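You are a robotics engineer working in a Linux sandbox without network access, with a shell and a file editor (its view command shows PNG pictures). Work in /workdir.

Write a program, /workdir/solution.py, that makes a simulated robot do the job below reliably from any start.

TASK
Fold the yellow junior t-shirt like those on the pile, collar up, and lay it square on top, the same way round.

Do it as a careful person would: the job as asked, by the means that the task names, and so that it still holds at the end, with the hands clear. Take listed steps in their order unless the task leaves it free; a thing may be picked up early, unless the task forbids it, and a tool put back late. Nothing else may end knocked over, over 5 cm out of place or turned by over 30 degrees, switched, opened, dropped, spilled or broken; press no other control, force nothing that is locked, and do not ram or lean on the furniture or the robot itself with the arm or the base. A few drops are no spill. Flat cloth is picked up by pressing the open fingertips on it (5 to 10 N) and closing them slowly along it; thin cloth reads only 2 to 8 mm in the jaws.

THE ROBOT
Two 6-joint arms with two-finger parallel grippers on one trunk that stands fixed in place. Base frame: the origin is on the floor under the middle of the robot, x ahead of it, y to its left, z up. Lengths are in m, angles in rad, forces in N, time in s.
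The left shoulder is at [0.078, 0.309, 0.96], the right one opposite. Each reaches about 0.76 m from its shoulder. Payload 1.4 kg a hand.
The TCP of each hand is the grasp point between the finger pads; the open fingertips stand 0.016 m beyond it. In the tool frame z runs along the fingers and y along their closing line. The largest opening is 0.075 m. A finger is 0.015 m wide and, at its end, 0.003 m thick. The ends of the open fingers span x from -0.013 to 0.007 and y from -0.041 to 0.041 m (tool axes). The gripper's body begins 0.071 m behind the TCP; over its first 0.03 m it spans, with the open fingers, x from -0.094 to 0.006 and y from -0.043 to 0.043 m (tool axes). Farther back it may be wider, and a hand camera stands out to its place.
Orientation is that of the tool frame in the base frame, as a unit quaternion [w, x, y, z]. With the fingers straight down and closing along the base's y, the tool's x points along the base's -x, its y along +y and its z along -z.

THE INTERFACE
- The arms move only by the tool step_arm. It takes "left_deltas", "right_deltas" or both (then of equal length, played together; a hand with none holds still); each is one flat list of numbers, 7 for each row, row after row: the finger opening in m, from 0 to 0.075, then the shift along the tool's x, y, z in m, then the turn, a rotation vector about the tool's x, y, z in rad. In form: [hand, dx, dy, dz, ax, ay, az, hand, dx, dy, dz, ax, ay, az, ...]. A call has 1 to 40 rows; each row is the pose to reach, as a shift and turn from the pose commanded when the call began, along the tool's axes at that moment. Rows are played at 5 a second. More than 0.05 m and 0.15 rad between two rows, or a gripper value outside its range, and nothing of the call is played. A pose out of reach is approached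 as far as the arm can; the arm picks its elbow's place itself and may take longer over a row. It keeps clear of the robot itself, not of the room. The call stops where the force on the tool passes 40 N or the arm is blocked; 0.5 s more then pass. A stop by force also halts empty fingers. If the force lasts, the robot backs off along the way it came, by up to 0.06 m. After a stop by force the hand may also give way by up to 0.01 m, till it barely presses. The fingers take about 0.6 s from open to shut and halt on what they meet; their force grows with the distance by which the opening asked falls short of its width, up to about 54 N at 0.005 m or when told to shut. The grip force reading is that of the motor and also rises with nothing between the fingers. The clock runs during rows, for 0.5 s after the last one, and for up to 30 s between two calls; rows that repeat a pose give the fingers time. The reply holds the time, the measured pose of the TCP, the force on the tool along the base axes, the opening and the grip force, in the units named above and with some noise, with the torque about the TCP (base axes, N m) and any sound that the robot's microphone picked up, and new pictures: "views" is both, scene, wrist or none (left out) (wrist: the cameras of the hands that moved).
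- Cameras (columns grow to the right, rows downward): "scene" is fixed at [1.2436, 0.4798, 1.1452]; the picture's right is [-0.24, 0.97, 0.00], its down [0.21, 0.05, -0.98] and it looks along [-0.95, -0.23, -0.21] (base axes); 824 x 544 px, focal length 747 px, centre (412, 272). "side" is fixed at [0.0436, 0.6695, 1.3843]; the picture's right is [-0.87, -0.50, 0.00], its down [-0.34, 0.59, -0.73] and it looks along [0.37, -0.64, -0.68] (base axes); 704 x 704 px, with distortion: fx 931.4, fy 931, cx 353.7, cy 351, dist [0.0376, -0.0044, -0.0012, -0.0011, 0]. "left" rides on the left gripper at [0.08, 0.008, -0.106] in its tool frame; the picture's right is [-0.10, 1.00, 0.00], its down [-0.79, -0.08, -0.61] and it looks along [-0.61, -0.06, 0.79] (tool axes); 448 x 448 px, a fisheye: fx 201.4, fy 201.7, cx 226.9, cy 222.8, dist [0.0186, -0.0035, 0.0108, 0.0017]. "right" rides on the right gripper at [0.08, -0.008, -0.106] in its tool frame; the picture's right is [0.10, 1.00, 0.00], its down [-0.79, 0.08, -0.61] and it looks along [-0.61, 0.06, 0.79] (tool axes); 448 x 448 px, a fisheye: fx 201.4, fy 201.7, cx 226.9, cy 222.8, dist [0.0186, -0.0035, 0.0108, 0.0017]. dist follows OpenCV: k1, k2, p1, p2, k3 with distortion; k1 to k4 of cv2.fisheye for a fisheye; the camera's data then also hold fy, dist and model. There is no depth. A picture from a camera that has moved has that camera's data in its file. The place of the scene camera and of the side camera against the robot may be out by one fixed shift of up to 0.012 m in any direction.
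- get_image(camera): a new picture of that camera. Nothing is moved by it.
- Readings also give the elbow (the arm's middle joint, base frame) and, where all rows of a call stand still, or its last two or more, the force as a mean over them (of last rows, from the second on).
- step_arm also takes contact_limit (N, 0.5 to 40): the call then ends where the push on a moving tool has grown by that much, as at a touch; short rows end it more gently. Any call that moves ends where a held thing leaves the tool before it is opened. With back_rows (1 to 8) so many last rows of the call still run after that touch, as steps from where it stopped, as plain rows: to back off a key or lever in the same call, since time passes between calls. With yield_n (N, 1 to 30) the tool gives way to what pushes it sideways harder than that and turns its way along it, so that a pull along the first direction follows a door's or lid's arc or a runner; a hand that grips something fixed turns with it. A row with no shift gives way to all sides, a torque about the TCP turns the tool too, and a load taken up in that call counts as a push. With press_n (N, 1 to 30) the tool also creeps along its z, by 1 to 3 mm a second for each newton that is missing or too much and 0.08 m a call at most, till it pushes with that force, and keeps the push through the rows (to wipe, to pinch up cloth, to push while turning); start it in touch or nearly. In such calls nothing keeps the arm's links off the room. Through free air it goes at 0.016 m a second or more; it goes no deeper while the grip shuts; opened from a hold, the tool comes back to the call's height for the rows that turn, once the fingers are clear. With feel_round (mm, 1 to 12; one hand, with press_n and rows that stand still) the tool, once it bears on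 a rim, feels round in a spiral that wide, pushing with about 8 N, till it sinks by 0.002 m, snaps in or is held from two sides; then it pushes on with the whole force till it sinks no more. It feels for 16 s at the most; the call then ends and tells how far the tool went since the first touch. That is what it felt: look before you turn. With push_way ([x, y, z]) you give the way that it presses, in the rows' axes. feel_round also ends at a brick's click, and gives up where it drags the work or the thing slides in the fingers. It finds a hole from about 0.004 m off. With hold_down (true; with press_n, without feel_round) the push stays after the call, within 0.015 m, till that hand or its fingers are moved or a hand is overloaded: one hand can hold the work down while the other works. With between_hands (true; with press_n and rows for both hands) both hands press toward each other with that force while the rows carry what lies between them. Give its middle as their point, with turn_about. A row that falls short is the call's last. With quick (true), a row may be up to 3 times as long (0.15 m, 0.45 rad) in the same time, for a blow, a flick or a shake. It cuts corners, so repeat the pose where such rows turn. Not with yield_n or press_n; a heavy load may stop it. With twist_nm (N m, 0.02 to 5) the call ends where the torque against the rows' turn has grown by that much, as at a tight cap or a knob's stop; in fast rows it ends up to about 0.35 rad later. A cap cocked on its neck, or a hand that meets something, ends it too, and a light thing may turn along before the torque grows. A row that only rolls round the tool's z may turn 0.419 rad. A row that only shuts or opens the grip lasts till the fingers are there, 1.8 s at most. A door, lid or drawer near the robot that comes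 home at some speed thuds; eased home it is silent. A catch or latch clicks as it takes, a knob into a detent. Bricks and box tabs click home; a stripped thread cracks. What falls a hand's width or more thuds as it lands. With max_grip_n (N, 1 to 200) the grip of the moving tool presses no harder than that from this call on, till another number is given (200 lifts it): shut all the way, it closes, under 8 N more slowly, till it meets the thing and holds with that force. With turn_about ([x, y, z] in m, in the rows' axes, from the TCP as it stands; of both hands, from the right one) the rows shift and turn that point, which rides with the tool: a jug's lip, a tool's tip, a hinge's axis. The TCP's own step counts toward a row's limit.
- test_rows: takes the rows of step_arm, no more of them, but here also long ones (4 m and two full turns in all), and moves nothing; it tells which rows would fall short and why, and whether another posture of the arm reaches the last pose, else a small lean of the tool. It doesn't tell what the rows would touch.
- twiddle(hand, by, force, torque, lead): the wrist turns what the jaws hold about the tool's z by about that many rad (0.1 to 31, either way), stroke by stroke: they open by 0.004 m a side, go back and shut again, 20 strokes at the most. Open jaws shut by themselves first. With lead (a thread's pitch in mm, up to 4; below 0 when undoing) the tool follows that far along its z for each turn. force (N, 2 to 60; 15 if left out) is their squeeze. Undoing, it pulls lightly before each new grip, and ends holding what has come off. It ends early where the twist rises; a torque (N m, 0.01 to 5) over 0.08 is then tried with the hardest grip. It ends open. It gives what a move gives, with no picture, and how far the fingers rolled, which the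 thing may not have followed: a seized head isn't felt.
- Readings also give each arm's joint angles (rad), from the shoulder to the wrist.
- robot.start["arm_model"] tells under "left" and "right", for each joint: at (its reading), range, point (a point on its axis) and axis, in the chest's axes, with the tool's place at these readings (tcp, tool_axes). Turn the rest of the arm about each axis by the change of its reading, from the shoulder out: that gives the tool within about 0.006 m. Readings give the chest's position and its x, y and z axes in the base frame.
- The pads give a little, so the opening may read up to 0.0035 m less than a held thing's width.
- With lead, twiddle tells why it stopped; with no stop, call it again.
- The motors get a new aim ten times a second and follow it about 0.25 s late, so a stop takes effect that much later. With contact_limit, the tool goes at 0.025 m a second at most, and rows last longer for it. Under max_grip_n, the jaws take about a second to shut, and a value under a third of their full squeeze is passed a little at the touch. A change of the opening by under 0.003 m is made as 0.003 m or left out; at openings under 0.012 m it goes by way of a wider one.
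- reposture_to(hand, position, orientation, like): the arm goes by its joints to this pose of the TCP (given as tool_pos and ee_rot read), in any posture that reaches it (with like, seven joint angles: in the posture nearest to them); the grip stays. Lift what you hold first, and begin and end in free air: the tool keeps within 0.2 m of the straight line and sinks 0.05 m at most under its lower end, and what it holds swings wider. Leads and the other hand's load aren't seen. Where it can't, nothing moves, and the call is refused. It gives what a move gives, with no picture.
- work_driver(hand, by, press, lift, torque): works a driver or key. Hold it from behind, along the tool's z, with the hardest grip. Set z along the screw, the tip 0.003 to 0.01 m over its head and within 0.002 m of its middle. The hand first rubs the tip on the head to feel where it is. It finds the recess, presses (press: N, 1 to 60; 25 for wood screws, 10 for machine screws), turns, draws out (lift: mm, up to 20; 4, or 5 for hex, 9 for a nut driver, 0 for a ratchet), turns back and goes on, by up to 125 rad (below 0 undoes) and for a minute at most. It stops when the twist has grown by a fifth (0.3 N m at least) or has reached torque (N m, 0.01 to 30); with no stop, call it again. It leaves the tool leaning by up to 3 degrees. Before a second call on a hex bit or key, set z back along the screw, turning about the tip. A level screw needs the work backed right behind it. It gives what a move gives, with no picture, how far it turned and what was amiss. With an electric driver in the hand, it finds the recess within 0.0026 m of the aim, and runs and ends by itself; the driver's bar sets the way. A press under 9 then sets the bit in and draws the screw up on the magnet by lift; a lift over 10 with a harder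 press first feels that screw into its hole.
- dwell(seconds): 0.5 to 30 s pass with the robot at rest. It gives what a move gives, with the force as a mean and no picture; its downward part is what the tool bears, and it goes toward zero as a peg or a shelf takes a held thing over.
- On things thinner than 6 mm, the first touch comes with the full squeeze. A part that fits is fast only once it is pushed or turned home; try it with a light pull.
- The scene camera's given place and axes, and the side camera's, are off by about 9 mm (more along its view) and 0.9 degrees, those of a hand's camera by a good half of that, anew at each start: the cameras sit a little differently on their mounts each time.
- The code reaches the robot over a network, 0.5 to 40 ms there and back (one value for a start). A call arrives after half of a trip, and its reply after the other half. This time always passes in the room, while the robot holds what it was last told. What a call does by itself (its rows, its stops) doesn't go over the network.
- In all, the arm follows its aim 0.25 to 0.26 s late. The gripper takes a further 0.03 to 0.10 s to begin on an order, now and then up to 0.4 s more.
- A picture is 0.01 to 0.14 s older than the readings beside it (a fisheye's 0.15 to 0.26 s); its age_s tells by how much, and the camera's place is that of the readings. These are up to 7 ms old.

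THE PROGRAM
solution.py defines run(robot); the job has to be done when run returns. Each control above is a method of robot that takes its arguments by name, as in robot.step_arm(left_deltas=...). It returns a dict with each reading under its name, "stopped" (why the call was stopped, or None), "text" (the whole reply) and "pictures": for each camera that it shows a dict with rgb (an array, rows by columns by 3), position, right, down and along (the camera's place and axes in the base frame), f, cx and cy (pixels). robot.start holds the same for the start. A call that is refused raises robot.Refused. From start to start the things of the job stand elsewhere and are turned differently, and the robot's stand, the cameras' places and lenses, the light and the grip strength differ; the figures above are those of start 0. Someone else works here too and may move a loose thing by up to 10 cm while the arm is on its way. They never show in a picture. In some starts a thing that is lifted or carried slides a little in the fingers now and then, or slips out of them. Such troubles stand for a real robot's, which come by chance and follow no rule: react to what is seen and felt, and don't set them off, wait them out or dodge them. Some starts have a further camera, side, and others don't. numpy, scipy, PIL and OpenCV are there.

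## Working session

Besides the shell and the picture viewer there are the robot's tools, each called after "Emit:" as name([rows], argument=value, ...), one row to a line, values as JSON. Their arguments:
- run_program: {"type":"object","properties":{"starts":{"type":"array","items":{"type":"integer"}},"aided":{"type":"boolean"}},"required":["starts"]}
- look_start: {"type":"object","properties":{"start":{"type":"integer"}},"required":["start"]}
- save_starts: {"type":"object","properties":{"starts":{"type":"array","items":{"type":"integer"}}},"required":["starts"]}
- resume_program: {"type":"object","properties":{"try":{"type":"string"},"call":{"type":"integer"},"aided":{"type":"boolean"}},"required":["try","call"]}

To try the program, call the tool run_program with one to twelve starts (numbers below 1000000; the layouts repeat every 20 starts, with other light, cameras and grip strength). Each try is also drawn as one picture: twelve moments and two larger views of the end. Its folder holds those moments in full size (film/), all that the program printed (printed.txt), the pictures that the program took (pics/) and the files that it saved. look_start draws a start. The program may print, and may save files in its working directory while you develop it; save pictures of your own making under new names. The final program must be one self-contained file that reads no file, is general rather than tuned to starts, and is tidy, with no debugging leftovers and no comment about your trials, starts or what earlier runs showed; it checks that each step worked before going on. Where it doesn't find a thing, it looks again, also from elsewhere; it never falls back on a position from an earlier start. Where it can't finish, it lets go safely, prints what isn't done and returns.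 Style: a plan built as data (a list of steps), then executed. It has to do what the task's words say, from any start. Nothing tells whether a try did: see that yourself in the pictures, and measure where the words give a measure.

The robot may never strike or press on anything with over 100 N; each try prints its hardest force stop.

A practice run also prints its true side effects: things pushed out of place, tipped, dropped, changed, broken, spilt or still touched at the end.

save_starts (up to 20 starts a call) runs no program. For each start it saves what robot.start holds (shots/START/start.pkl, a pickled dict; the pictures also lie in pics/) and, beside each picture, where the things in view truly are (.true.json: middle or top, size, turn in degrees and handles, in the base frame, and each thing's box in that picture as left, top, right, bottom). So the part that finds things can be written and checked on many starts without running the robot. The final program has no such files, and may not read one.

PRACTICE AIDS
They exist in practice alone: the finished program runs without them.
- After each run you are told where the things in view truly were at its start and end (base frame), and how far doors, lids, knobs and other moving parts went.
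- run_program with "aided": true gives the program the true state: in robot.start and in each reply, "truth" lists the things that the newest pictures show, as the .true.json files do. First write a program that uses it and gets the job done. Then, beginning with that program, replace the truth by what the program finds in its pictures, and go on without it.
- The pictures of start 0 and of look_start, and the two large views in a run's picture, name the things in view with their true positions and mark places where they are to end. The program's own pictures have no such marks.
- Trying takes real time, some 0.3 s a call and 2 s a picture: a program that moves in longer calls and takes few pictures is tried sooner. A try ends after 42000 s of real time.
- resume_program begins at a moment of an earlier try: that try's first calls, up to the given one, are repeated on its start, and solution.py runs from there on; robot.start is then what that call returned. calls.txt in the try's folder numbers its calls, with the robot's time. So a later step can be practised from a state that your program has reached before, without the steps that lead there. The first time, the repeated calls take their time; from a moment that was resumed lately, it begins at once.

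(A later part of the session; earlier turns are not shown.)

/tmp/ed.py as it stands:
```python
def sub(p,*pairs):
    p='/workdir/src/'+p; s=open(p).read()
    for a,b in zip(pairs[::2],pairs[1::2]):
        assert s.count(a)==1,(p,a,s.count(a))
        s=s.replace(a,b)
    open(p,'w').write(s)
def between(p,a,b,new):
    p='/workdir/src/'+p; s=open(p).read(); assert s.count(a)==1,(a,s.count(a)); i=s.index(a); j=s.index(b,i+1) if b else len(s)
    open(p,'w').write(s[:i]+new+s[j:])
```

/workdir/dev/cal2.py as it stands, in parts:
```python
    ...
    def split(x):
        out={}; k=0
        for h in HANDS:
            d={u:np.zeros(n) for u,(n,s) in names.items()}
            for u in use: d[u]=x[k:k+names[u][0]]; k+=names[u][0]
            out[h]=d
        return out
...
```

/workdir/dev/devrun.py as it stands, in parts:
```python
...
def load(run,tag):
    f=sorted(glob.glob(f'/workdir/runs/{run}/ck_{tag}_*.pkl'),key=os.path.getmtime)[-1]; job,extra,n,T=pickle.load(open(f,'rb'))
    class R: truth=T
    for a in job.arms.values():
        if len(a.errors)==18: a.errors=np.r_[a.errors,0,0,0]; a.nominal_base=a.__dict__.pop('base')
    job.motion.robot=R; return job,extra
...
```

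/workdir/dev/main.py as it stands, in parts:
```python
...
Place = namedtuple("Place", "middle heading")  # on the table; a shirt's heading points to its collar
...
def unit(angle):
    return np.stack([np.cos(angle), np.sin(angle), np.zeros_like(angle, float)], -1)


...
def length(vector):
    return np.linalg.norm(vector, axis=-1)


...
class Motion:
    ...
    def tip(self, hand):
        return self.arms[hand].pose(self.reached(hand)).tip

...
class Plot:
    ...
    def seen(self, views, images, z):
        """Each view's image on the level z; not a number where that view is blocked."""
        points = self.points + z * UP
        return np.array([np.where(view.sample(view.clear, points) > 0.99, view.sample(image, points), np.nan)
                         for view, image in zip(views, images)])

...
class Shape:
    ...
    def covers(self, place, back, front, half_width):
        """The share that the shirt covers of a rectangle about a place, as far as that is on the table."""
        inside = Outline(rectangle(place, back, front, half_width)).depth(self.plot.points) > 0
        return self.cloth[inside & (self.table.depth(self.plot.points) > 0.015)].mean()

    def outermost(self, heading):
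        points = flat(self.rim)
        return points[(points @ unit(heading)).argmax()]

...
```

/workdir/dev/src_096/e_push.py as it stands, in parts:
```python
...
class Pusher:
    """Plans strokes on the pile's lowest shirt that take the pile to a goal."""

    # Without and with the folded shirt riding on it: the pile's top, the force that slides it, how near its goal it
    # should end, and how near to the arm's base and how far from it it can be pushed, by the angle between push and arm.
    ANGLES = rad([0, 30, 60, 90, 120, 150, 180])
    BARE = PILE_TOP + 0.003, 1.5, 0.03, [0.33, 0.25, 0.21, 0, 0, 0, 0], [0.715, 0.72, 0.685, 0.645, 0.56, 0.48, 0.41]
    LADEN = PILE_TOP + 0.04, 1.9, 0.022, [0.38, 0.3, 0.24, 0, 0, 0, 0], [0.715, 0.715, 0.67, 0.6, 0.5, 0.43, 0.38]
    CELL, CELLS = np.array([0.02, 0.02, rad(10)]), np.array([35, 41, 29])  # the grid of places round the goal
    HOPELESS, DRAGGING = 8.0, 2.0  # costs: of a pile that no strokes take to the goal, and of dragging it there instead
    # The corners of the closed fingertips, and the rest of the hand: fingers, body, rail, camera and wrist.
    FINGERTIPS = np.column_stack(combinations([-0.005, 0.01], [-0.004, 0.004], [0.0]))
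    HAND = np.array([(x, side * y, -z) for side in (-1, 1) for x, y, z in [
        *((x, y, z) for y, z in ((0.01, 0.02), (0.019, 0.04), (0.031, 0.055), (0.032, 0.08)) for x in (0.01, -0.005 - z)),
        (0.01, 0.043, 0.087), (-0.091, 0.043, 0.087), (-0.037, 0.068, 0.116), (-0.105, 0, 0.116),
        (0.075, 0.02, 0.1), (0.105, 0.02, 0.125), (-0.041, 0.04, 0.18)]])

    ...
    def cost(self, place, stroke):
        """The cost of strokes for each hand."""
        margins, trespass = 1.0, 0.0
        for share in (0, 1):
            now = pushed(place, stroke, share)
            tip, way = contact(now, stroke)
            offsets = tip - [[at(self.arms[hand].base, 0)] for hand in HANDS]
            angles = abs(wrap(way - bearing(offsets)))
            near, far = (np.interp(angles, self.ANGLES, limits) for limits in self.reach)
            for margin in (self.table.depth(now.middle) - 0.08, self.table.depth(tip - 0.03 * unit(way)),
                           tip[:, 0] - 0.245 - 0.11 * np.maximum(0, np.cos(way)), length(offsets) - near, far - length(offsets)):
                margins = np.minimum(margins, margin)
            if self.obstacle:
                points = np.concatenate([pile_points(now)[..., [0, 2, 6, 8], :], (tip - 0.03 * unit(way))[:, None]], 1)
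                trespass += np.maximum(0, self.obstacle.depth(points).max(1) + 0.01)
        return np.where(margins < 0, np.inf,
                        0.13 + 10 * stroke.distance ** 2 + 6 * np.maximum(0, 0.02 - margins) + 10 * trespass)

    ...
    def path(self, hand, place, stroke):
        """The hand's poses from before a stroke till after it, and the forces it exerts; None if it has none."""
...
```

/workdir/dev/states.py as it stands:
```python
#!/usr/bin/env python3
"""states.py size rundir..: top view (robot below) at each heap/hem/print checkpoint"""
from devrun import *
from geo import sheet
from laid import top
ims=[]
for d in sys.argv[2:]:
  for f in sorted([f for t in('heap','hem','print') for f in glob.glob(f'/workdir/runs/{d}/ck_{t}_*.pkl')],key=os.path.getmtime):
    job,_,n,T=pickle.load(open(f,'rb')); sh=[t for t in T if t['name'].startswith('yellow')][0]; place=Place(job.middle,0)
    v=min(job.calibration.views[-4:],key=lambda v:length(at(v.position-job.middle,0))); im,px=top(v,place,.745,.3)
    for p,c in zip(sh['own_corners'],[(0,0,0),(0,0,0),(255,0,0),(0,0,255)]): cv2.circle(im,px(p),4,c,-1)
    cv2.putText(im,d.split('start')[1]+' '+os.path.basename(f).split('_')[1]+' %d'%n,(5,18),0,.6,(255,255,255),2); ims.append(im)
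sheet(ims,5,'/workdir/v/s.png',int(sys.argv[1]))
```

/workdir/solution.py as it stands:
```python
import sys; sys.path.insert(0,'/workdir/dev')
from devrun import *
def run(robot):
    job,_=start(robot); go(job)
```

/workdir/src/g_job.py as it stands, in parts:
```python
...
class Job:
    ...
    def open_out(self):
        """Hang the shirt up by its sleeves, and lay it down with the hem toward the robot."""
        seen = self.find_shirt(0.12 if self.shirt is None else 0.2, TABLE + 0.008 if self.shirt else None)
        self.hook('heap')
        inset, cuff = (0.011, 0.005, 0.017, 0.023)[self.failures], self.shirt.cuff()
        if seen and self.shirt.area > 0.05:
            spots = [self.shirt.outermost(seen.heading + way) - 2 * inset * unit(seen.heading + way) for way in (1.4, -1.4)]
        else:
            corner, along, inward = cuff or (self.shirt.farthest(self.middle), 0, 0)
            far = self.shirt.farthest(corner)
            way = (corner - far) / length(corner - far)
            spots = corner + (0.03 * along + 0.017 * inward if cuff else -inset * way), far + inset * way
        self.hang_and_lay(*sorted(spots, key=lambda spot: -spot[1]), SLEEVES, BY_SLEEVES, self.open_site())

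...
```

```bash
cd /workdir/dev; rm -f ../v/s.png; python3 states.py 330 096_start203; grep -E 'truth' ../runs/096_start203/log.txt | cut -c1-330 | head -16
```

```text
  truth open 0.21 hem [[0.555, -0.171, 0.742], [0.601, -0.181, 0.742]] sleeves [[0.648, -0.231, 0.741], [0.563, -0.068, 0.741]] neck [0.648, -0.13, 0.741] corners [[0.564, -0.054, 0.745], [0.493, -0.168, 0.756], [0.656, -0.252, 0.75], [0.697, -0.112, 0.747]] top 0.843 pile (0.522 -0.536 -12) (0.514 -0.533 -12) (0.512 -0.540 -11)
  truth open 0.60 hem [[0.37, 0.111, 0.742], [0.425, -0.13, 0.746]] sleeves [[0.606, -0.194, 0.75], [0.619, 0.256, 0.749]] neck [0.511, 0.041, 0.742] corners [[0.627, 0.27, 0.747], [0.357, 0.112, 0.759], [0.401, -0.143, 0.75], [0.634, -0.19, 0.742]] top 0.786 pile (0.522 -0.536 -12) 
  truth open 0.76 hem [[0.289, 0.234, 0.713], [0.284, -0.066, 0.7]] sleeves [[0.564, -0.082, 0.741], [0.553, 0.251, 0.741]] neck [0.642, 0.116, 0.742] corners [[0.606, 0.255, 0.746], [0.281, 0.234, 0.706], [0.275, -0.069, 0.704], [0.622, -0.073, 0.749]] top 0.781 pile (0.429 -0.327 73) (0.429 -0.324 72) (0.431 -0.326 73) (0.436 
  truth open 0.76 hem [[0.289, 0.234, 0.713], [0.284, -0.066, 0.7]] sleeves [[0.564, -0.082, 0.741], [0.553, 0.251, 0.741]] neck [0.642, 0.116, 0.742] corners [[0.606, 0.255, 0.746], [0.281, 0.234, 0.706], [0.275, -0.069, 0.704], [0.622, -0.073, 0.749]] top 0.781 pile (0.429 -0.327 73) (0.429 -0.324 72) (0.431 -0.326 73) (0.436 
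  truth open 0.54 hem [[0.596, 0.348, 0.75], [0.418, 0.107, 0.747]] sleeves [[0.59, -0.165, 0.746], [0.406, 0.181, 0.742]] neck [0.488, -0.045, 0.742] corners [[0.626, 0.33, 0.752], [0.404, 0.194, 0.75], [0.579, -0.165, 0.746], [0.645, -0.145, 0.75]] top 0.767 pile (0.429 -0.327 73) (0.429 -0.324 72)
  truth open 0.83 hem [[0.597, 0.261, 0.751], [0.68, 0.031, 0.756]] sleeves [[0.409, -0.171, 0.743], [0.29, 0.224, 0.692]] neck [0.287, -0.029, 0.73] corners [[0.588, 0.282, 0.743], [0.282, 0.235, 0.699], [0.267, -0.07, 0.728], [0.688, 0.026, 0.75]] top 0.772 pile (0.429 -0.327 73) (0.429 -0.324 72) (0.431 -0.326 73) (0.436 -0.3
  truth open 0.83 hem [[0.597, 0.261, 0.751], [0.68, 0.031, 0.756]] sleeves [[0.409, -0.171, 0.743], [0.29, 0.224, 0.692]] neck [0.287, -0.029, 0.73] corners [[0.588, 0.282, 0.743], [0.282, 0.235, 0.699], [0.267, -0.07, 0.728], [0.688, 0.026, 0.75]] top 0.772 pile (0.429 -0.327 73) (0.429 -0.324 72) (0.431 -0.326 73) (0.436 -0.3
  truth open 0.63 hem [[0.61, 0.355, 0.752], [0.478, 0.121, 0.745]] sleeves [[0.69, -0.08, 0.741], [0.334, 0.164, 0.748]] neck [0.453, -0.062, 0.742] corners [[0.602, 0.371, 0.742], [0.334, 0.176, 0.748], [0.483, -0.094, 0.749], [0.702, -0.073, 0.746]] top 0.774 pile (0.429 -0.327 73) (0.429 -0.324 72) (0.431 -0.326 73)
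  truth open 0.76 hem [[0.548, 0.194, 0.742], [0.7, 0.062, 0.743]] sleeves [[0.542, -0.119, 0.743], [0.293, 0.192, 0.691]] neck [0.302, -0.056, 0.742] corners [[0.598, 0.218, 0.747], [0.285, 0.202, 0.699], [0.328, -0.085, 0.744], [0.704, 0.047, 0.753]] top 0.779 pile (0.429 -0.327 73) (0.429 -0.324 72) (0.431 -0.326 73) (0.436 -
  truth open 0.76 hem [[0.548, 0.194, 0.742], [0.7, 0.062, 0.743]] sleeves [[0.542, -0.119, 0.743], [0.293, 0.192, 0.691]] neck [0.302, -0.056, 0.742] corners [[0.598, 0.218, 0.747], [0.285, 0.202, 0.699], [0.328, -0.085, 0.744], [0.704, 0.047, 0.753]] top 0.779 pile (0.429 -0.327 73) (0.429 -0.324 72) (0.431 -0.326 73) (0.436 -
  truth open 0.67 hem [[0.384, 0.223, 0.742], [0.366, -0.055, 0.748]] sleeves [[0.616, -0.185, 0.742], [0.557, 0.285, 0.747]] neck [0.518, 0.044, 0.746] corners [[0.367, 0.224, 0.752], [0.36, -0.064, 0.749], [0.628, -0.19, 0.751], [0.634, 0.27, 0.741]] top 0.765 pile (0.429 -0.327 73) (0.429 -0.324 72)
  truth open 0.80 hem [[0.292, 0.23, 0.697], [0.289, -0.072, 0.697]] sleeves [[0.554, -0.063, 0.741], [0.567, 0.218, 0.741]] neck [0.668, 0.076, 0.742] corners [[0.61, 0.257, 0.747], [0.281, 0.229, 0.695], [0.278, -0.074, 0.696], [0.603, -0.1, 0.747]] top 0.777 pile (0.429 -0.327 73) (0.429 -0.324 72) (0.431 -0.326 73) (0.436 -0
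  truth open 0.50 hem [[0.421, 0.158, 0.749], [0.645, -0.025, 0.743]] sleeves [[0.633, -0.082, 0.741], [0.38, 0.114, 0.741]] neck [0.573, 0.077, 0.744] corners [[0.421, 0.158, 0.749], [0.314, 0.007, 0.752], [0.578, -0.181, 0.753], [0.688, -0.085, 0.747]] top 0.766 pile (0.432 -0.325 73) (0.429 -0.324 72) (0.431 -0.326 73) (0.436
  truth open 0.28 hem [[0.442, -0.236, 0.804], [0.49, -0.243, 0.806]] sleeves [[0.43, -0.277, 0.803], [0.482, -0.309, 0.814]] neck [0.457, -0.217, 0.804] corners [[0.375, -0.199, 0.819], [0.316, -0.391, 0.821], [0.467, -0.432, 0.826], [0.557, -0.245, 0.817]] top 0.845 pile (0.432 -0.325 73) (0.429 -0.324 72) (0.431 -0.326 73) (0
  truth open 0.28 hem [[0.442, -0.236, 0.804], [0.49, -0.243, 0.806]] sleeves [[0.43, -0.277, 0.803], [0.482, -0.31, 0.813]] neck [0.457, -0.217, 0.804] corners [[0.375, -0.199, 0.818], [0.315, -0.392, 0.813], [0.478, -0.427, 0.815], [0.557, -0.245, 0.816]] top 0.834 pile (0.432 -0.325 73) (0.429 -0.324 72) (0.431 -0.326 73) (0.
  truth open 0.28 hem [[0.442, -0.238, 0.804], [0.49, -0.243, 0.805]] sleeves [[0.43, -0.278, 0.803], [0.482, -0.309, 0.813]] neck [0.456, -0.214, 0.802] corners [[0.372, -0.198, 0.812], [0.314, -0.391, 0.812], [0.479, -0.427, 0.815], [0.557, -0.245, 0.816]] top 0.832 pile (0.432 -0.325 73) (0.429 -0.324 72) (0.431 -0.326 73) (0
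```

View /workdir/v/s.png

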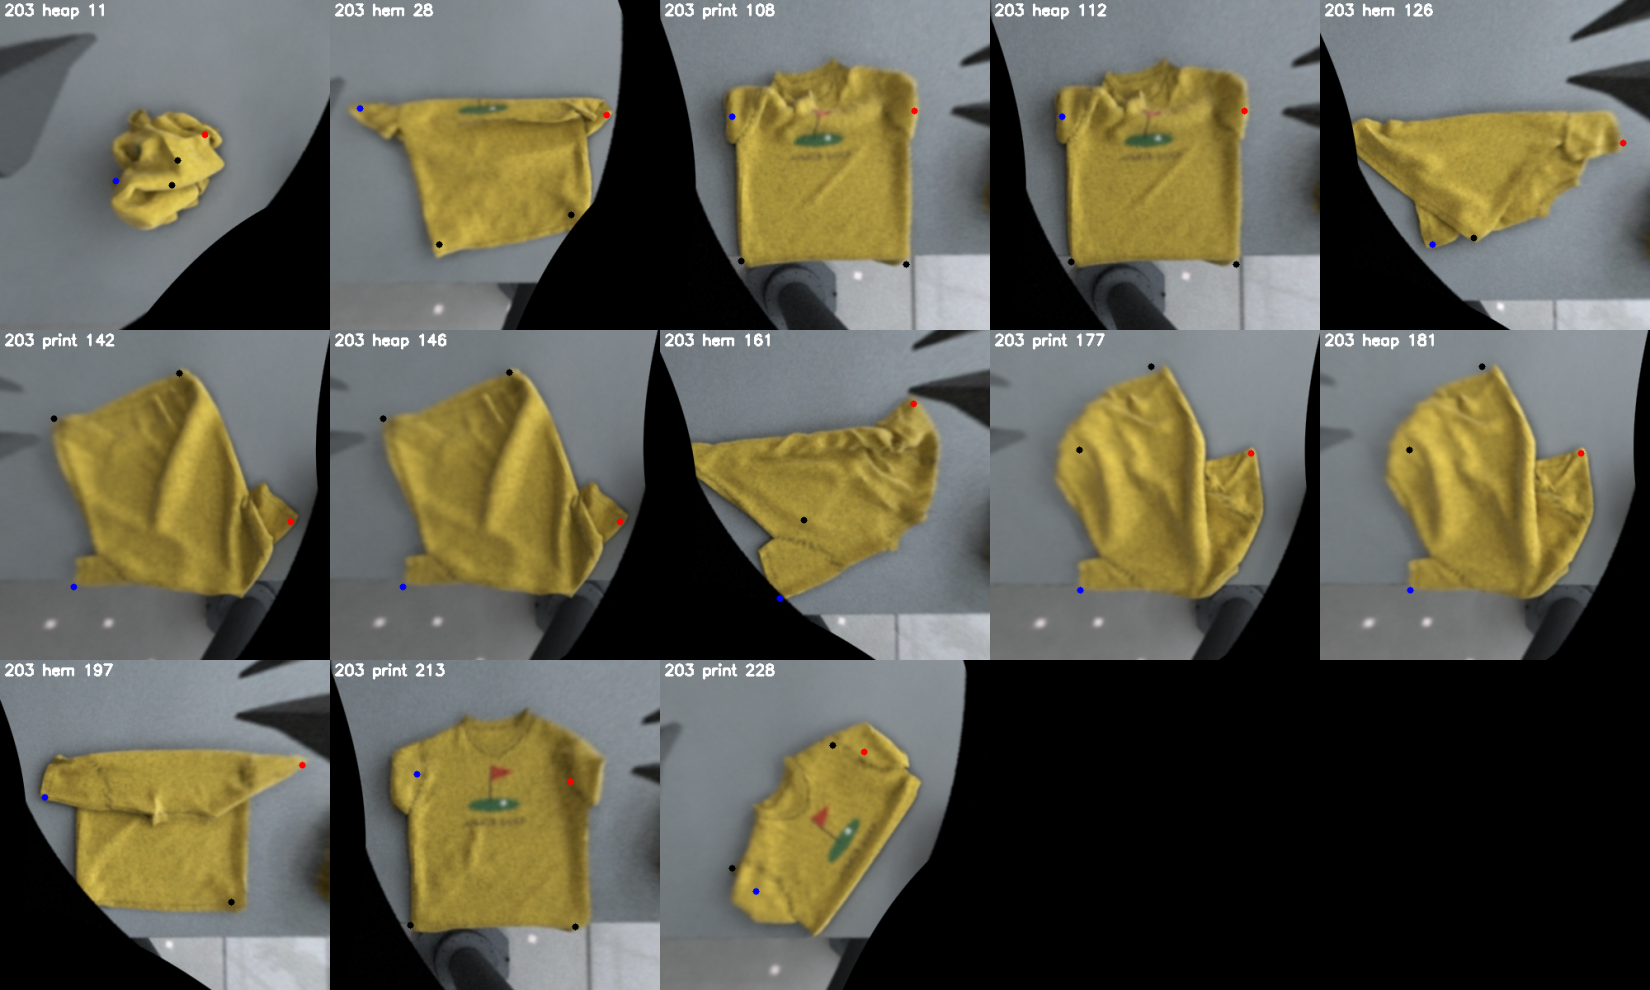

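```bash
cd /workdir/dev; python3 - <<'E'
import glob,re,collections
D=collections.defaultdict(list)
for f in sorted(glob.glob('/workdir/runs/0[89]*_start*/log.txt')):
    step=None
    for l in open(f):
        if l.startswith('>> ') and 'SETBACK' not in l: step=l.split()[1]
        if 'took [' in l: D[step].append((min(eval(l.split('took')[1])),max(eval(l.split('took')[1])),f.split('/')[3]))
        if 'SETBACK' in l: print(f.split('/')[3],step,l.strip()[11:90])
for k,v in D.items():
    v.sort(); print(k,len(v),[(a,c[-3:]) for a,b,c in v[:12]],'max',sorted(b for a,b,c in v)[-5:])
E
```

```text
080_start141 fold_onto_pile Setback('a hand got too little cloth')
080_start143 return_pile Setback('a move ended early (stopped in row 6 (right hand): the force on the to
080_start143 return_pile Setback('a move ended early (stopped in row 6 (right hand): the force on the to
080_start149 fold_onto_pile Setback('a hand got too little cloth')
080_start151 return_pile Setback('a move ended early (out of reach)')
080_start151 return_pile Setback('a move ended early (stopped in row 5 (right hand): the force on the to
080_start152 fold_onto_pile Setback('a hand got too little cloth')
081_start163 fold_in_half Crumpled('the print does not show')
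081_start163 fold_in_half Crumpled('the print does not show')
081_start163 fold_in_half Crumpled('the print does not show')
081_start163 inspect Setback('the print does not show')
081_start163 inspect Setback('the print does not show')
083_start184 fetch_pile Setback('the pile is not where it should be')
083_start184 fetch_pile Setback('the pile is not where it should be')
083_start184 fetch_pile Setback('the pile is not where it should be')
083_start184 return_pile Setback('the pile is not where it should be')
083_start184 return_pile Setback('the pile is not where it should be')
083_start184 return_pile Setback('the pile is not where it should be')
083_start186 fetch_pile Setback('the pile is not where it should be')
083_start186 fetch_pile Setback('the pile is not where it should be')
083_start186 fetch_pile Setback('the pile is not where it should be')
083_start186 return_pile Setback('the pile is not where it should be')
083_start186 return_pile Setback('the pile is not where it should be')
083_start186 return_pile Setback('the pile is not where it should be')
083_start198 pat_down Setback('the print does not show')
083_start198 pat_down Setback('the print does not show')
083_start198 return_pile Setback('the pile is not in sight')
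083_start198 return_pile Setback('the pile is not in sight')
083_start198 return_pile Setback('the pile is not in sight')
095_start106 fold_in_half Setback('a hand got too little cloth')
095_start110 fetch_pile Setback('a move ended early (stopped in row 4 (left hand): the arm was blocked 
095_start116 fold_in_half Crumpled(Setback('a move ended early (stopped in row 19 (right hand): the held 
095_start116 open_out Setback('the hands cannot reach the shirt')
095_start116 open_out Setback('the hands cannot reach the shirt')
095_start116 open_out Setback('the hands cannot reach the shirt')
095_start116 open_out Setback('the hands cannot reach the shirt')
096_start200 open_out Setback('the hands cannot reach the shirt')
096_start200 open_out Setback('the hands cannot reach the shirt')
096_start200 open_out Setback('the hands cannot reach the shirt')
096_start200 open_out Setback('the hands cannot reach the shirt')
096_start203 fold_in_half Crumpled('the print does not show')
096_start203 fold_in_half Crumpled('the print does not show')
096_start203 fold_in_half Crumpled('the print does not show')
096_start210 fetch_pile Setback('a move ended early (out of reach)')
096_start220 open_out Setback('the hands cannot reach the shirt')
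096_start220 open_out Setback('the hands cannot reach the shirt')
096_start220 open_out Setback('the hands cannot reach the shirt')
096_start220 open_out Setback('the hands cannot reach the shirt')
open_out 60 [(0.0021, '163'), (0.0021, '163'), (0.0023, '147'), (0.0026, '163'), (0.0028, '203'), (0.003, '143'), (0.003, '107'), (0.003, '214'), (0.0031, '203'), (0.0031, '203'), (0.0032, '188'), (0.0032, '106')] max [0.0048, 0.0049, 0.005, 0.005, 0.0062]
spread 60 [(0.0018, '163'), (0.0019, '210'), (0.0019, '116'), (0.002, '149'), (0.002, '169'), (0.0021, '163'), (0.0021, '224'), (0.0022, '203'), (0.0022, '186'), (0.0022, '114'), (0.0022, '171'), (0.0022, '203')] max [0.0038, 0.0038, 0.0039, 0.004, 0.0042]
fold_in_half 53 [(0.0, '106'), (0.0015, '116'), (0.0016, '204'), (0.0017, '104'), (0.0018, '163'), (0.0019, '126'), (0.002, '149'), (0.002, '147'), (0.002, '162'), (0.002, '113'), (0.002, '107'), (0.0021, '145')] max [0.0036, 0.0036, 0.0038, 0.0038, 0.0041]
fold_onto_pile 54 [(0.0036, '149'), (0.0037, '141'), (0.0045, '152'), (0.0052, '191'), (0.0052, '163'), (0.0057, '154'), (0.0058, '119'), (0.0058, '126'), (0.0058, '147'), (0.0058, '188'), (0.0058, '104'), (0.0058, '161')] max [0.0073, 0.0076, 0.0084, 0.0096, 0.0097]
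```

```bash
cd /workdir/dev; cat > /tmp/e1.py <<'E'
from ed import *
sub('g_job.py',
"""        if seen and self.shirt.area > 0.05:
            spots = [self.shirt.outermost(seen.heading + way) - 2 * inset * unit(seen.heading + way) for way in (1.4, -1.4)]
""",
"""        if self.shirt.covers(Place(self.middle, self.heading), -0.13, 0.13, 0.12) > 0.98 or (seen and self.shirt.area > 0.05):
            ways = (seen.heading if seen else self.heading) + np.array([1.4, -1.4])
            spots = [self.shirt.outermost(way) - 2 * inset * unit(way) for way in ways]
""")
sub('e_push.py',
"""                           tip[:, 0] - 0.245 - 0.11 * np.maximum(0, np.cos(way)), length(offsets) - near, far - length(offsets)):
""",
"""                           tip[:, 0] - 0.245 - 0.11 * np.maximum(0, np.cos(way)), length(offsets) - near,
                           far - length(offsets), (offsets * self.ACROSS).sum(-1)):
""",
"""    CELL, CELLS =""","""    ACROSS = unit(rad([[24], [-24]]))  # an arm that reaches across the robot stays ahead of a line with this normal
    CELL, CELLS =""")
E
python3 /tmp/e1.py; python3 build.py; python3 t_plan.py 10 14 3 1 2 5 9 11 12 13 16 17
cat > /tmp/t.py <<'E'
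import sys; sys.path.insert(0,'/workdir/dev')
from devrun import *
for d in ['096_start203','096_start216','081_start163','095_start116']:
  for f in sorted([f for t in('heap','hem','print') for f in glob.glob(f'/workdir/runs/{d}/ck_{t}_*.pkl')],key=os.path.getmtime):
    job,_,n,T=pickle.load(open(f,'rb')); print(d,os.path.basename(f)[:10],n,'%.3f %.3f'%(job.shirt.covers(Place(job.middle,job.heading),-.13,.13,.12),job.shirt.area))
E
python3 /tmp/t.py
```

```text
10 pile (0.43 -0.31 -2) S1 (0.34 0.16 -14) S2 (0.28 0.12 0) A (0.48 0.04 55) B (0.43 -0.28 70) cost 0.64 0.88 7+4s
    out 0.65 [ 0.43 -0.31  0.  ] r3:51/7 r1:39/7 r0:39/8 left 0.007 1 | back r2:51/13 r3:51/14 r1:73/14 left 0.003 1
14 pile (0.29 -0.42 13) S1 (0.34 0.16 -14) S2 (0.28 0.12 0) A (0.51 0.04 55) B (0.40 -0.28 80) cost 1.97 0.72 5+3s
    out 3.61 [ 0.29 -0.42  0.  ] r3:62/8 r3:28/8 r1:95/7 r1:95/7 r1:84/7 r1:73/7 l3:95/35 l2:51/14 r0:18/8 left 0.003 4 | back r2:84/13 r2:95/13 left 0.013 1
3 pile (0.51 -0.53 -12) S1 (0.37 0.04 0) S2 (0.28 0.12 0) A (0.51 0.01 55) B (0.43 -0.30 59) cost 1.18 0.93 4+2s
    out 1.19 [ 0.51 -0.53  0.  ] r1:84/13 r1:95/14 r1:95/14 l2:28/13 left 0.009 1 | back r3:95/13 r3:62/14 r3:95/14 left 0.005 2
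1 pile (0.47 -0.47 7) S1 (0.34 0.16 -14) S2 (0.28 0.08 0) A (0.51 0.04 55) B (0.43 -0.30 80) cost 0.71 0.84 7+4s
    out 0.73 [ 0.47 -0.47  0.  ] r1:51/13 r1:73/14 r0:62/7 left 0.007 1 | back r2:73/13 r3:95/21 r3:18/13 left 0.008 0
2 pile (0.44 -0.32 -24) S1 (0.34 0.12 -14) S2 (0.28 0.08 0) A (0.51 0.01 55) B (0.40 -0.30 70) cost 0.67 0.92 7+4s
    out 0.66 [ 0.44 -0.32  0.  ] r3:73/7 r1:73/7 r0:28/7 left 0.007 1 | back r0:51/14 r3:62/14 r1:51/13 r3:51/13 left 0.007 0
5 pile (0.47 -0.35 12) S1 (0.34 0.16 -14) S2 (0.28 0.12 0) A (0.51 0.04 55) B (0.40 -0.28 80) cost 0.59 0.84 6+4s
    out 0.57 [ 0.47 -0.35  0.  ] r1:62/14 r1:39/7 left 0.008 7 | back r0:28/13 r3:73/14 l3:39/35 left 0.005 1
9 pile (0.39 -0.27 13) S1 (0.34 0.16 -14) S2 (0.28 0.12 0) A (0.48 0.04 55) B (0.43 -0.28 70) cost 0.65 0.85 8+4s
    out 0.67 [ 0.39 -0.27  0.  ] r3:73/8 r0:62/8 left 0.026 1 | back r2:84/13 r1:84/13 left 0.022 2
11 pile (0.54 -0.44 31) S1 (0.34 0.12 -14) S2 (0.28 0.16 0) A (0.51 0.07 55) B (0.43 -0.24 59) cost 1.15 0.86 6+5s
    out 1.39 [ 0.54 -0.44  0.  ] r3:51/13 r1:28/13 r1:95/13 r1:95/14 r1:95/7 r2:39/7 left 0.010 0 | back r3:84/13 r3:95/13 r3:39/13 left 0.006 1
12 pile (0.48 -0.48 4) S1 (0.34 0.16 -14) S2 (0.28 0.12 0) A (0.48 0.04 55) B (0.43 -0.28 70) cost 0.74 0.93 6+3s
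    out 0.73 [ 0.48 -0.48  0.  ] r1:95/8 r1:73/7 r0:51/7 left 0.002 0 | back r2:39/13 l3:62/34 r3:95/14 r3:18/13 left 0.002 0
13 pile (0.50 -0.15 -14) S1 (0.37 0.20 0) S2 (0.28 0.28 -14) A (0.48 0.07 55) B (0.43 -0.26 70) cost 0.80 0.81 5+3s
    out 0.81 [ 0.5  -0.15  0.  ] l3:84/14 r1:62/14 l2:95/8 left 0.011 1 | back r0:95/14 l3:51/35 r1:73/13 left 0.006 1
16 pile (0.48 -0.34 -4) S1 (0.34 0.12 -14) S2 (0.28 0.12 0) A (0.48 0.07 55) B (0.43 -0.26 70) cost 0.61 0.76 7+4s
    out 0.61 [ 0.48 -0.34  0.  ] r1:62/8 r1:51/13 r2:18/8 left 0.012 0 | back r3:51/21 r3:62/13 left 0.010 6
17 pile (0.47 -0.22 14) S1 (0.34 0.20 -14) S2 (0.28 0.16 0) A (0.51 0.04 55) B (0.40 -0.28 90) cost 0.61 0.79 8+4s
    out 0.61 [ 0.47 -0.22  0.  ] r1:39/8 l2:95/14 left 0.015 3 | back r0:84/13 r3:62/13 r1:18/13 left 0.004 1
096_start203 ck_heap_52 11 0.460 0.029
096_start203 ck_hem_88. 28 0.956 0.089
096_start203 ck_print_2 108 1.000 0.109
096_start203 ck_heap_22 112 1.000 0.108
096_start203 ck_hem_260 126 0.793 0.077
096_start203 ck_print_3 142 0.984 0.115
096_start203 ck_heap_30 146 0.985 0.114
096_start203 ck_hem_340 161 0.892 0.090
096_start203 ck_print_3 177 0.952 0.106
096_start203 ck_heap_39 181 0.953 0.105
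096_start203 ck_hem_423 197 1.000 0.098
096_start203 ck_print_4 213 1.000 0.120
096_start203 ck_print_5 228 0.818 0.075
096_start216 ck_heap_52 11 0.459 0.029
096_start216 ck_hem_87. 29 0.981 0.097
096_start216 ck_print_2 91 1.000 0.132
096_start216 ck_print_2 107 0.834 0.076
081_start163 ck_heap_51 11 0.446 0.028
081_start163 ck_hem_88. 28 0.768 0.064
081_start163 ck_print_3 135 0.930 0.086
081_start163 ck_heap_35 139 0.932 0.086
081_start163 ck_hem_395 153 0.849 0.082
095_start116 ck_heap_53 11 0.458 0.029
095_start116 ck_hem_91. 29 0.972 0.094
095_start116 ck_print_1 77 1.000 0.129
095_start116 ck_heap_22 92 0.542 0.038
095_start116 ck_heap_23 96 0.502 0.035
095_start116 ck_heap_25 100 0.495 0.034
095_start116 ck_heap_25 104 0.499 0.035
```

```bash
cd /workdir/dev; cat > /tmp/e1.py <<'E'
from ed import *
sub('g_job.py',"-0.13, 0.13, 0.12) > 0.98 or","-0.13, 0.13, 0.12) > 0.995 or")
E
python3 /tmp/e1.py; python3 build.py; python3 -m pyflakes final.py 2>&1 | head; python3 -c "import final"; tail -32 final.py; ls ../runs/096_start203/pics | tail -12; cat ../runs/096_start203/pics/$(ls ../runs/096_start203/pics | grep json | tail -1); ls ../runs/096_start203/film; cat laid.py; cat spy.py
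```

```text
python3.13: No module named pyflakes
    Step("slide the pile to where both hands reach it", Job.fetch_pile, 3),
    Step("fold the shirt in half", Job.fold_in_half, 4),
    Step("fold its sides under and lay it on the pile", Job.fold_onto_pile, 4),
    Step("pat the folded shirt even", Job.pat_down, 2),
    Step("slide the pile back to its place", Job.return_pile, 3),
]
ANEW, TIDY_UP = 1, len(PLAN) - 1  # the steps to go on with when the shirt is crumpled, and when a step is given up


def run(robot):
    job = Job(robot)
    failures, undone = dict.fromkeys(PLAN, 0), []
    number = 0
    while number < len(PLAN):
        step = PLAN[number]
        job.failures = failures[step]
        try:
            step.action(job)
            number += 1
        except (Setback, robot.Refused) as setback:
            print(f"Could not {step.name}: {setback}")
            failures[step] += 1
            if failures[step] == step.tries:
                undone += PLAN[number:max(TIDY_UP, number + 1)]
                number = max(TIDY_UP, number + 1)
            elif isinstance(setback, Crumpled):
                number = ANEW
            try:
                job.free_hands()
            except (Setback, robot.Refused) as trouble:
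                print(f"Could not lay the shirt down: {trouble}")
    print("Not done: " + "; ".join(step.name for step in undone) if undone else "The shirt lies folded on the pile.")
340_left.json
340_left.png
340_right.json
340_right.png
355_left.json
355_left.png
355_right.json
355_right.png
369_left.json
369_left.png
369_right.json
369_right.png
{"position": [0.4666, -0.5271, 1.0856], "right": [-0.8979, 0.3818, -0.2192], "down": [0.2009, 0.7983, 0.5678], "along": [0.3917, 0.4658, -0.7935], "f": 201.4, "cx": 226.9, "cy": 222.8, "fy": 201.7, "dist": [0.0186, -0.0035, 0.0108, 0.0017], "model": "fisheye", "age_s": 0.2}00_0s.png
01_47s.png
02_85s.png
03_118s.png
04_179s.png
05_238s.png
06_275s.png
07_356s.png
08_440s.png
09_540s.png
10_634s.png
11_733s.png
#!/usr/bin/env python3
"""laid.py MODE size rundirs: top views (collar up) of the half-folded (h), laid (l) state, raw pictures (r); prints sizes against the pile"""
from devrun import *
from geo import sheet
def top(v,place,z,R,n=400):
    a=np.linspace(R,-R,n); g=np.stack(np.meshgrid(a,a,[0.],indexing='ij'),-1)[:,:,0]@turn(2,place.heading).T+at(place.middle,z)
    return v.sample(v.rgb,g).astype('u1'),lambda p:tuple(((R-((np.array(p)[:3]-at(place.middle,0))@turn(2,place.heading))[1::-1])/(2*R)*(n-1)).astype(int).tolist())
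def rel(p,pl): return np.round((np.array(p)-at(pl.middle,PILE_TOP))@turn(2,pl.heading)*1e3).astype(int).tolist()
if __name__=='__main__':
  ims=[]; mode=sys.argv[1]
  for run in sys.argv[3:]:
    if '_' not in run: runs=[os.path.basename(d) for d in sorted(glob.glob(f'/workdir/runs/{int(run):03d}_start*'))]
    else: runs=[run]
    for run in runs:
      for k in mode:
        try: job,_=load(run,{'h':'print','l':'laid','r':'laid','L':'laid','R':'laid'}[k])
        except IndexError: continue
        sh,pl=truth(job); V=job.calibration.views[-4:]; V=sorted(V,key=lambda v:length(at(v.position-job.middle,0)))
        if k in'rR':
            for v in (V if k=='R' else V[-1:]):
                c=v.pixels(at(pl.middle,.8)); ims.append(cv2.resize(cv2.getRectSubPix(v.rgb,(230,230),tuple(map(float,c))),(400,400),interpolation=cv2.INTER_CUBIC))
            continue
        place=Place(job.middle,job.half_site.heading) if k=='h' else pl
        for v in V[:2 if k=='L' else 1]:
            im,px=top(v,place,.755 if k=='h' else .825,.25 if k=='h' else .16)
            if k!='h': cv2.polylines(im,[np.array([px(p) for p in pile_points(pl)[[0,2,8,6]]])],True,(255,0,255),1)
            for p,c in zip(list(sh['own_corners'])+[sh['neck']],[(0,0,0),(0,0,0),(255,0,0),(0,0,255),(255,255,255)]): cv2.circle(im,px(p),3,c,-1)
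            for p in sh['corners']: cv2.circle(im,px(p),3,(0,255,255),1)
            cv2.putText(im,run.replace('_start','/'),(5,18),0,.6,(255,255,255),2); ims.append(im)
        if k in 'lL': print(run,'mid',rel(sh['centre'],pl),'size',sh.get('size'),'yaw',sh.get('yaw'),'corners',[rel(p,pl) for p in sh['corners']],'top',sh['top_z'])
  sheet(ims,4,'/workdir/v/s.png',int(sys.argv[2]))
"""dev only: robot proxy that logs calls and keeps pictures"""
import time,pickle,zlib,numpy as np
def log(*a):
    with open('log.txt','a') as f: print(*a,file=f)
class Spy:
    def __init__(s,robot): s.r=robot; s.start=robot.start; s.Refused=robot.Refused; s.m=None; s.n=0; s.truth=robot.start.get('truth')
    def __getattr__(s,name):
        f=getattr(s.r,name)
        def call(**kw):
            t=time.time(); o=f(**kw); s.n+=1
            if o.get('truth'): s.truth=o['truth']
            if 'clock' in o and name!='test_rows':
                rows=max([len(v)//7 for k,v in kw.items() if k.endswith('_deltas')]+[0])
                log(f"  [{s.n}] {name} t={o['clock']} real={time.time()-t:.0f} rows={rows} stop={o.get('stopped')}",
                  *[f"{h[0]}:{np.round(o[h+'_tool_pos'],3).tolist()} F{np.round(o.get(h+'_mean force',o[h+'_force'])).astype(int).tolist()} g{o[h+'_opening']}" for h in('left','right') if h+'_deltas' in kw or kw.get('hand')==h])
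                for l in o['text'].split('\n'):
                    if any(k in l for k in('out of reach','short','sound','thud')): log('     !',l[:300])
            return o
        return call
```

```bash
cd /workdir; cp solution.py dev/driver.py; cp dev/final.py solution.py; cp -r src dev/src_097; cp dev/final.py dev/final_097.py
```

```text
(no output)
```

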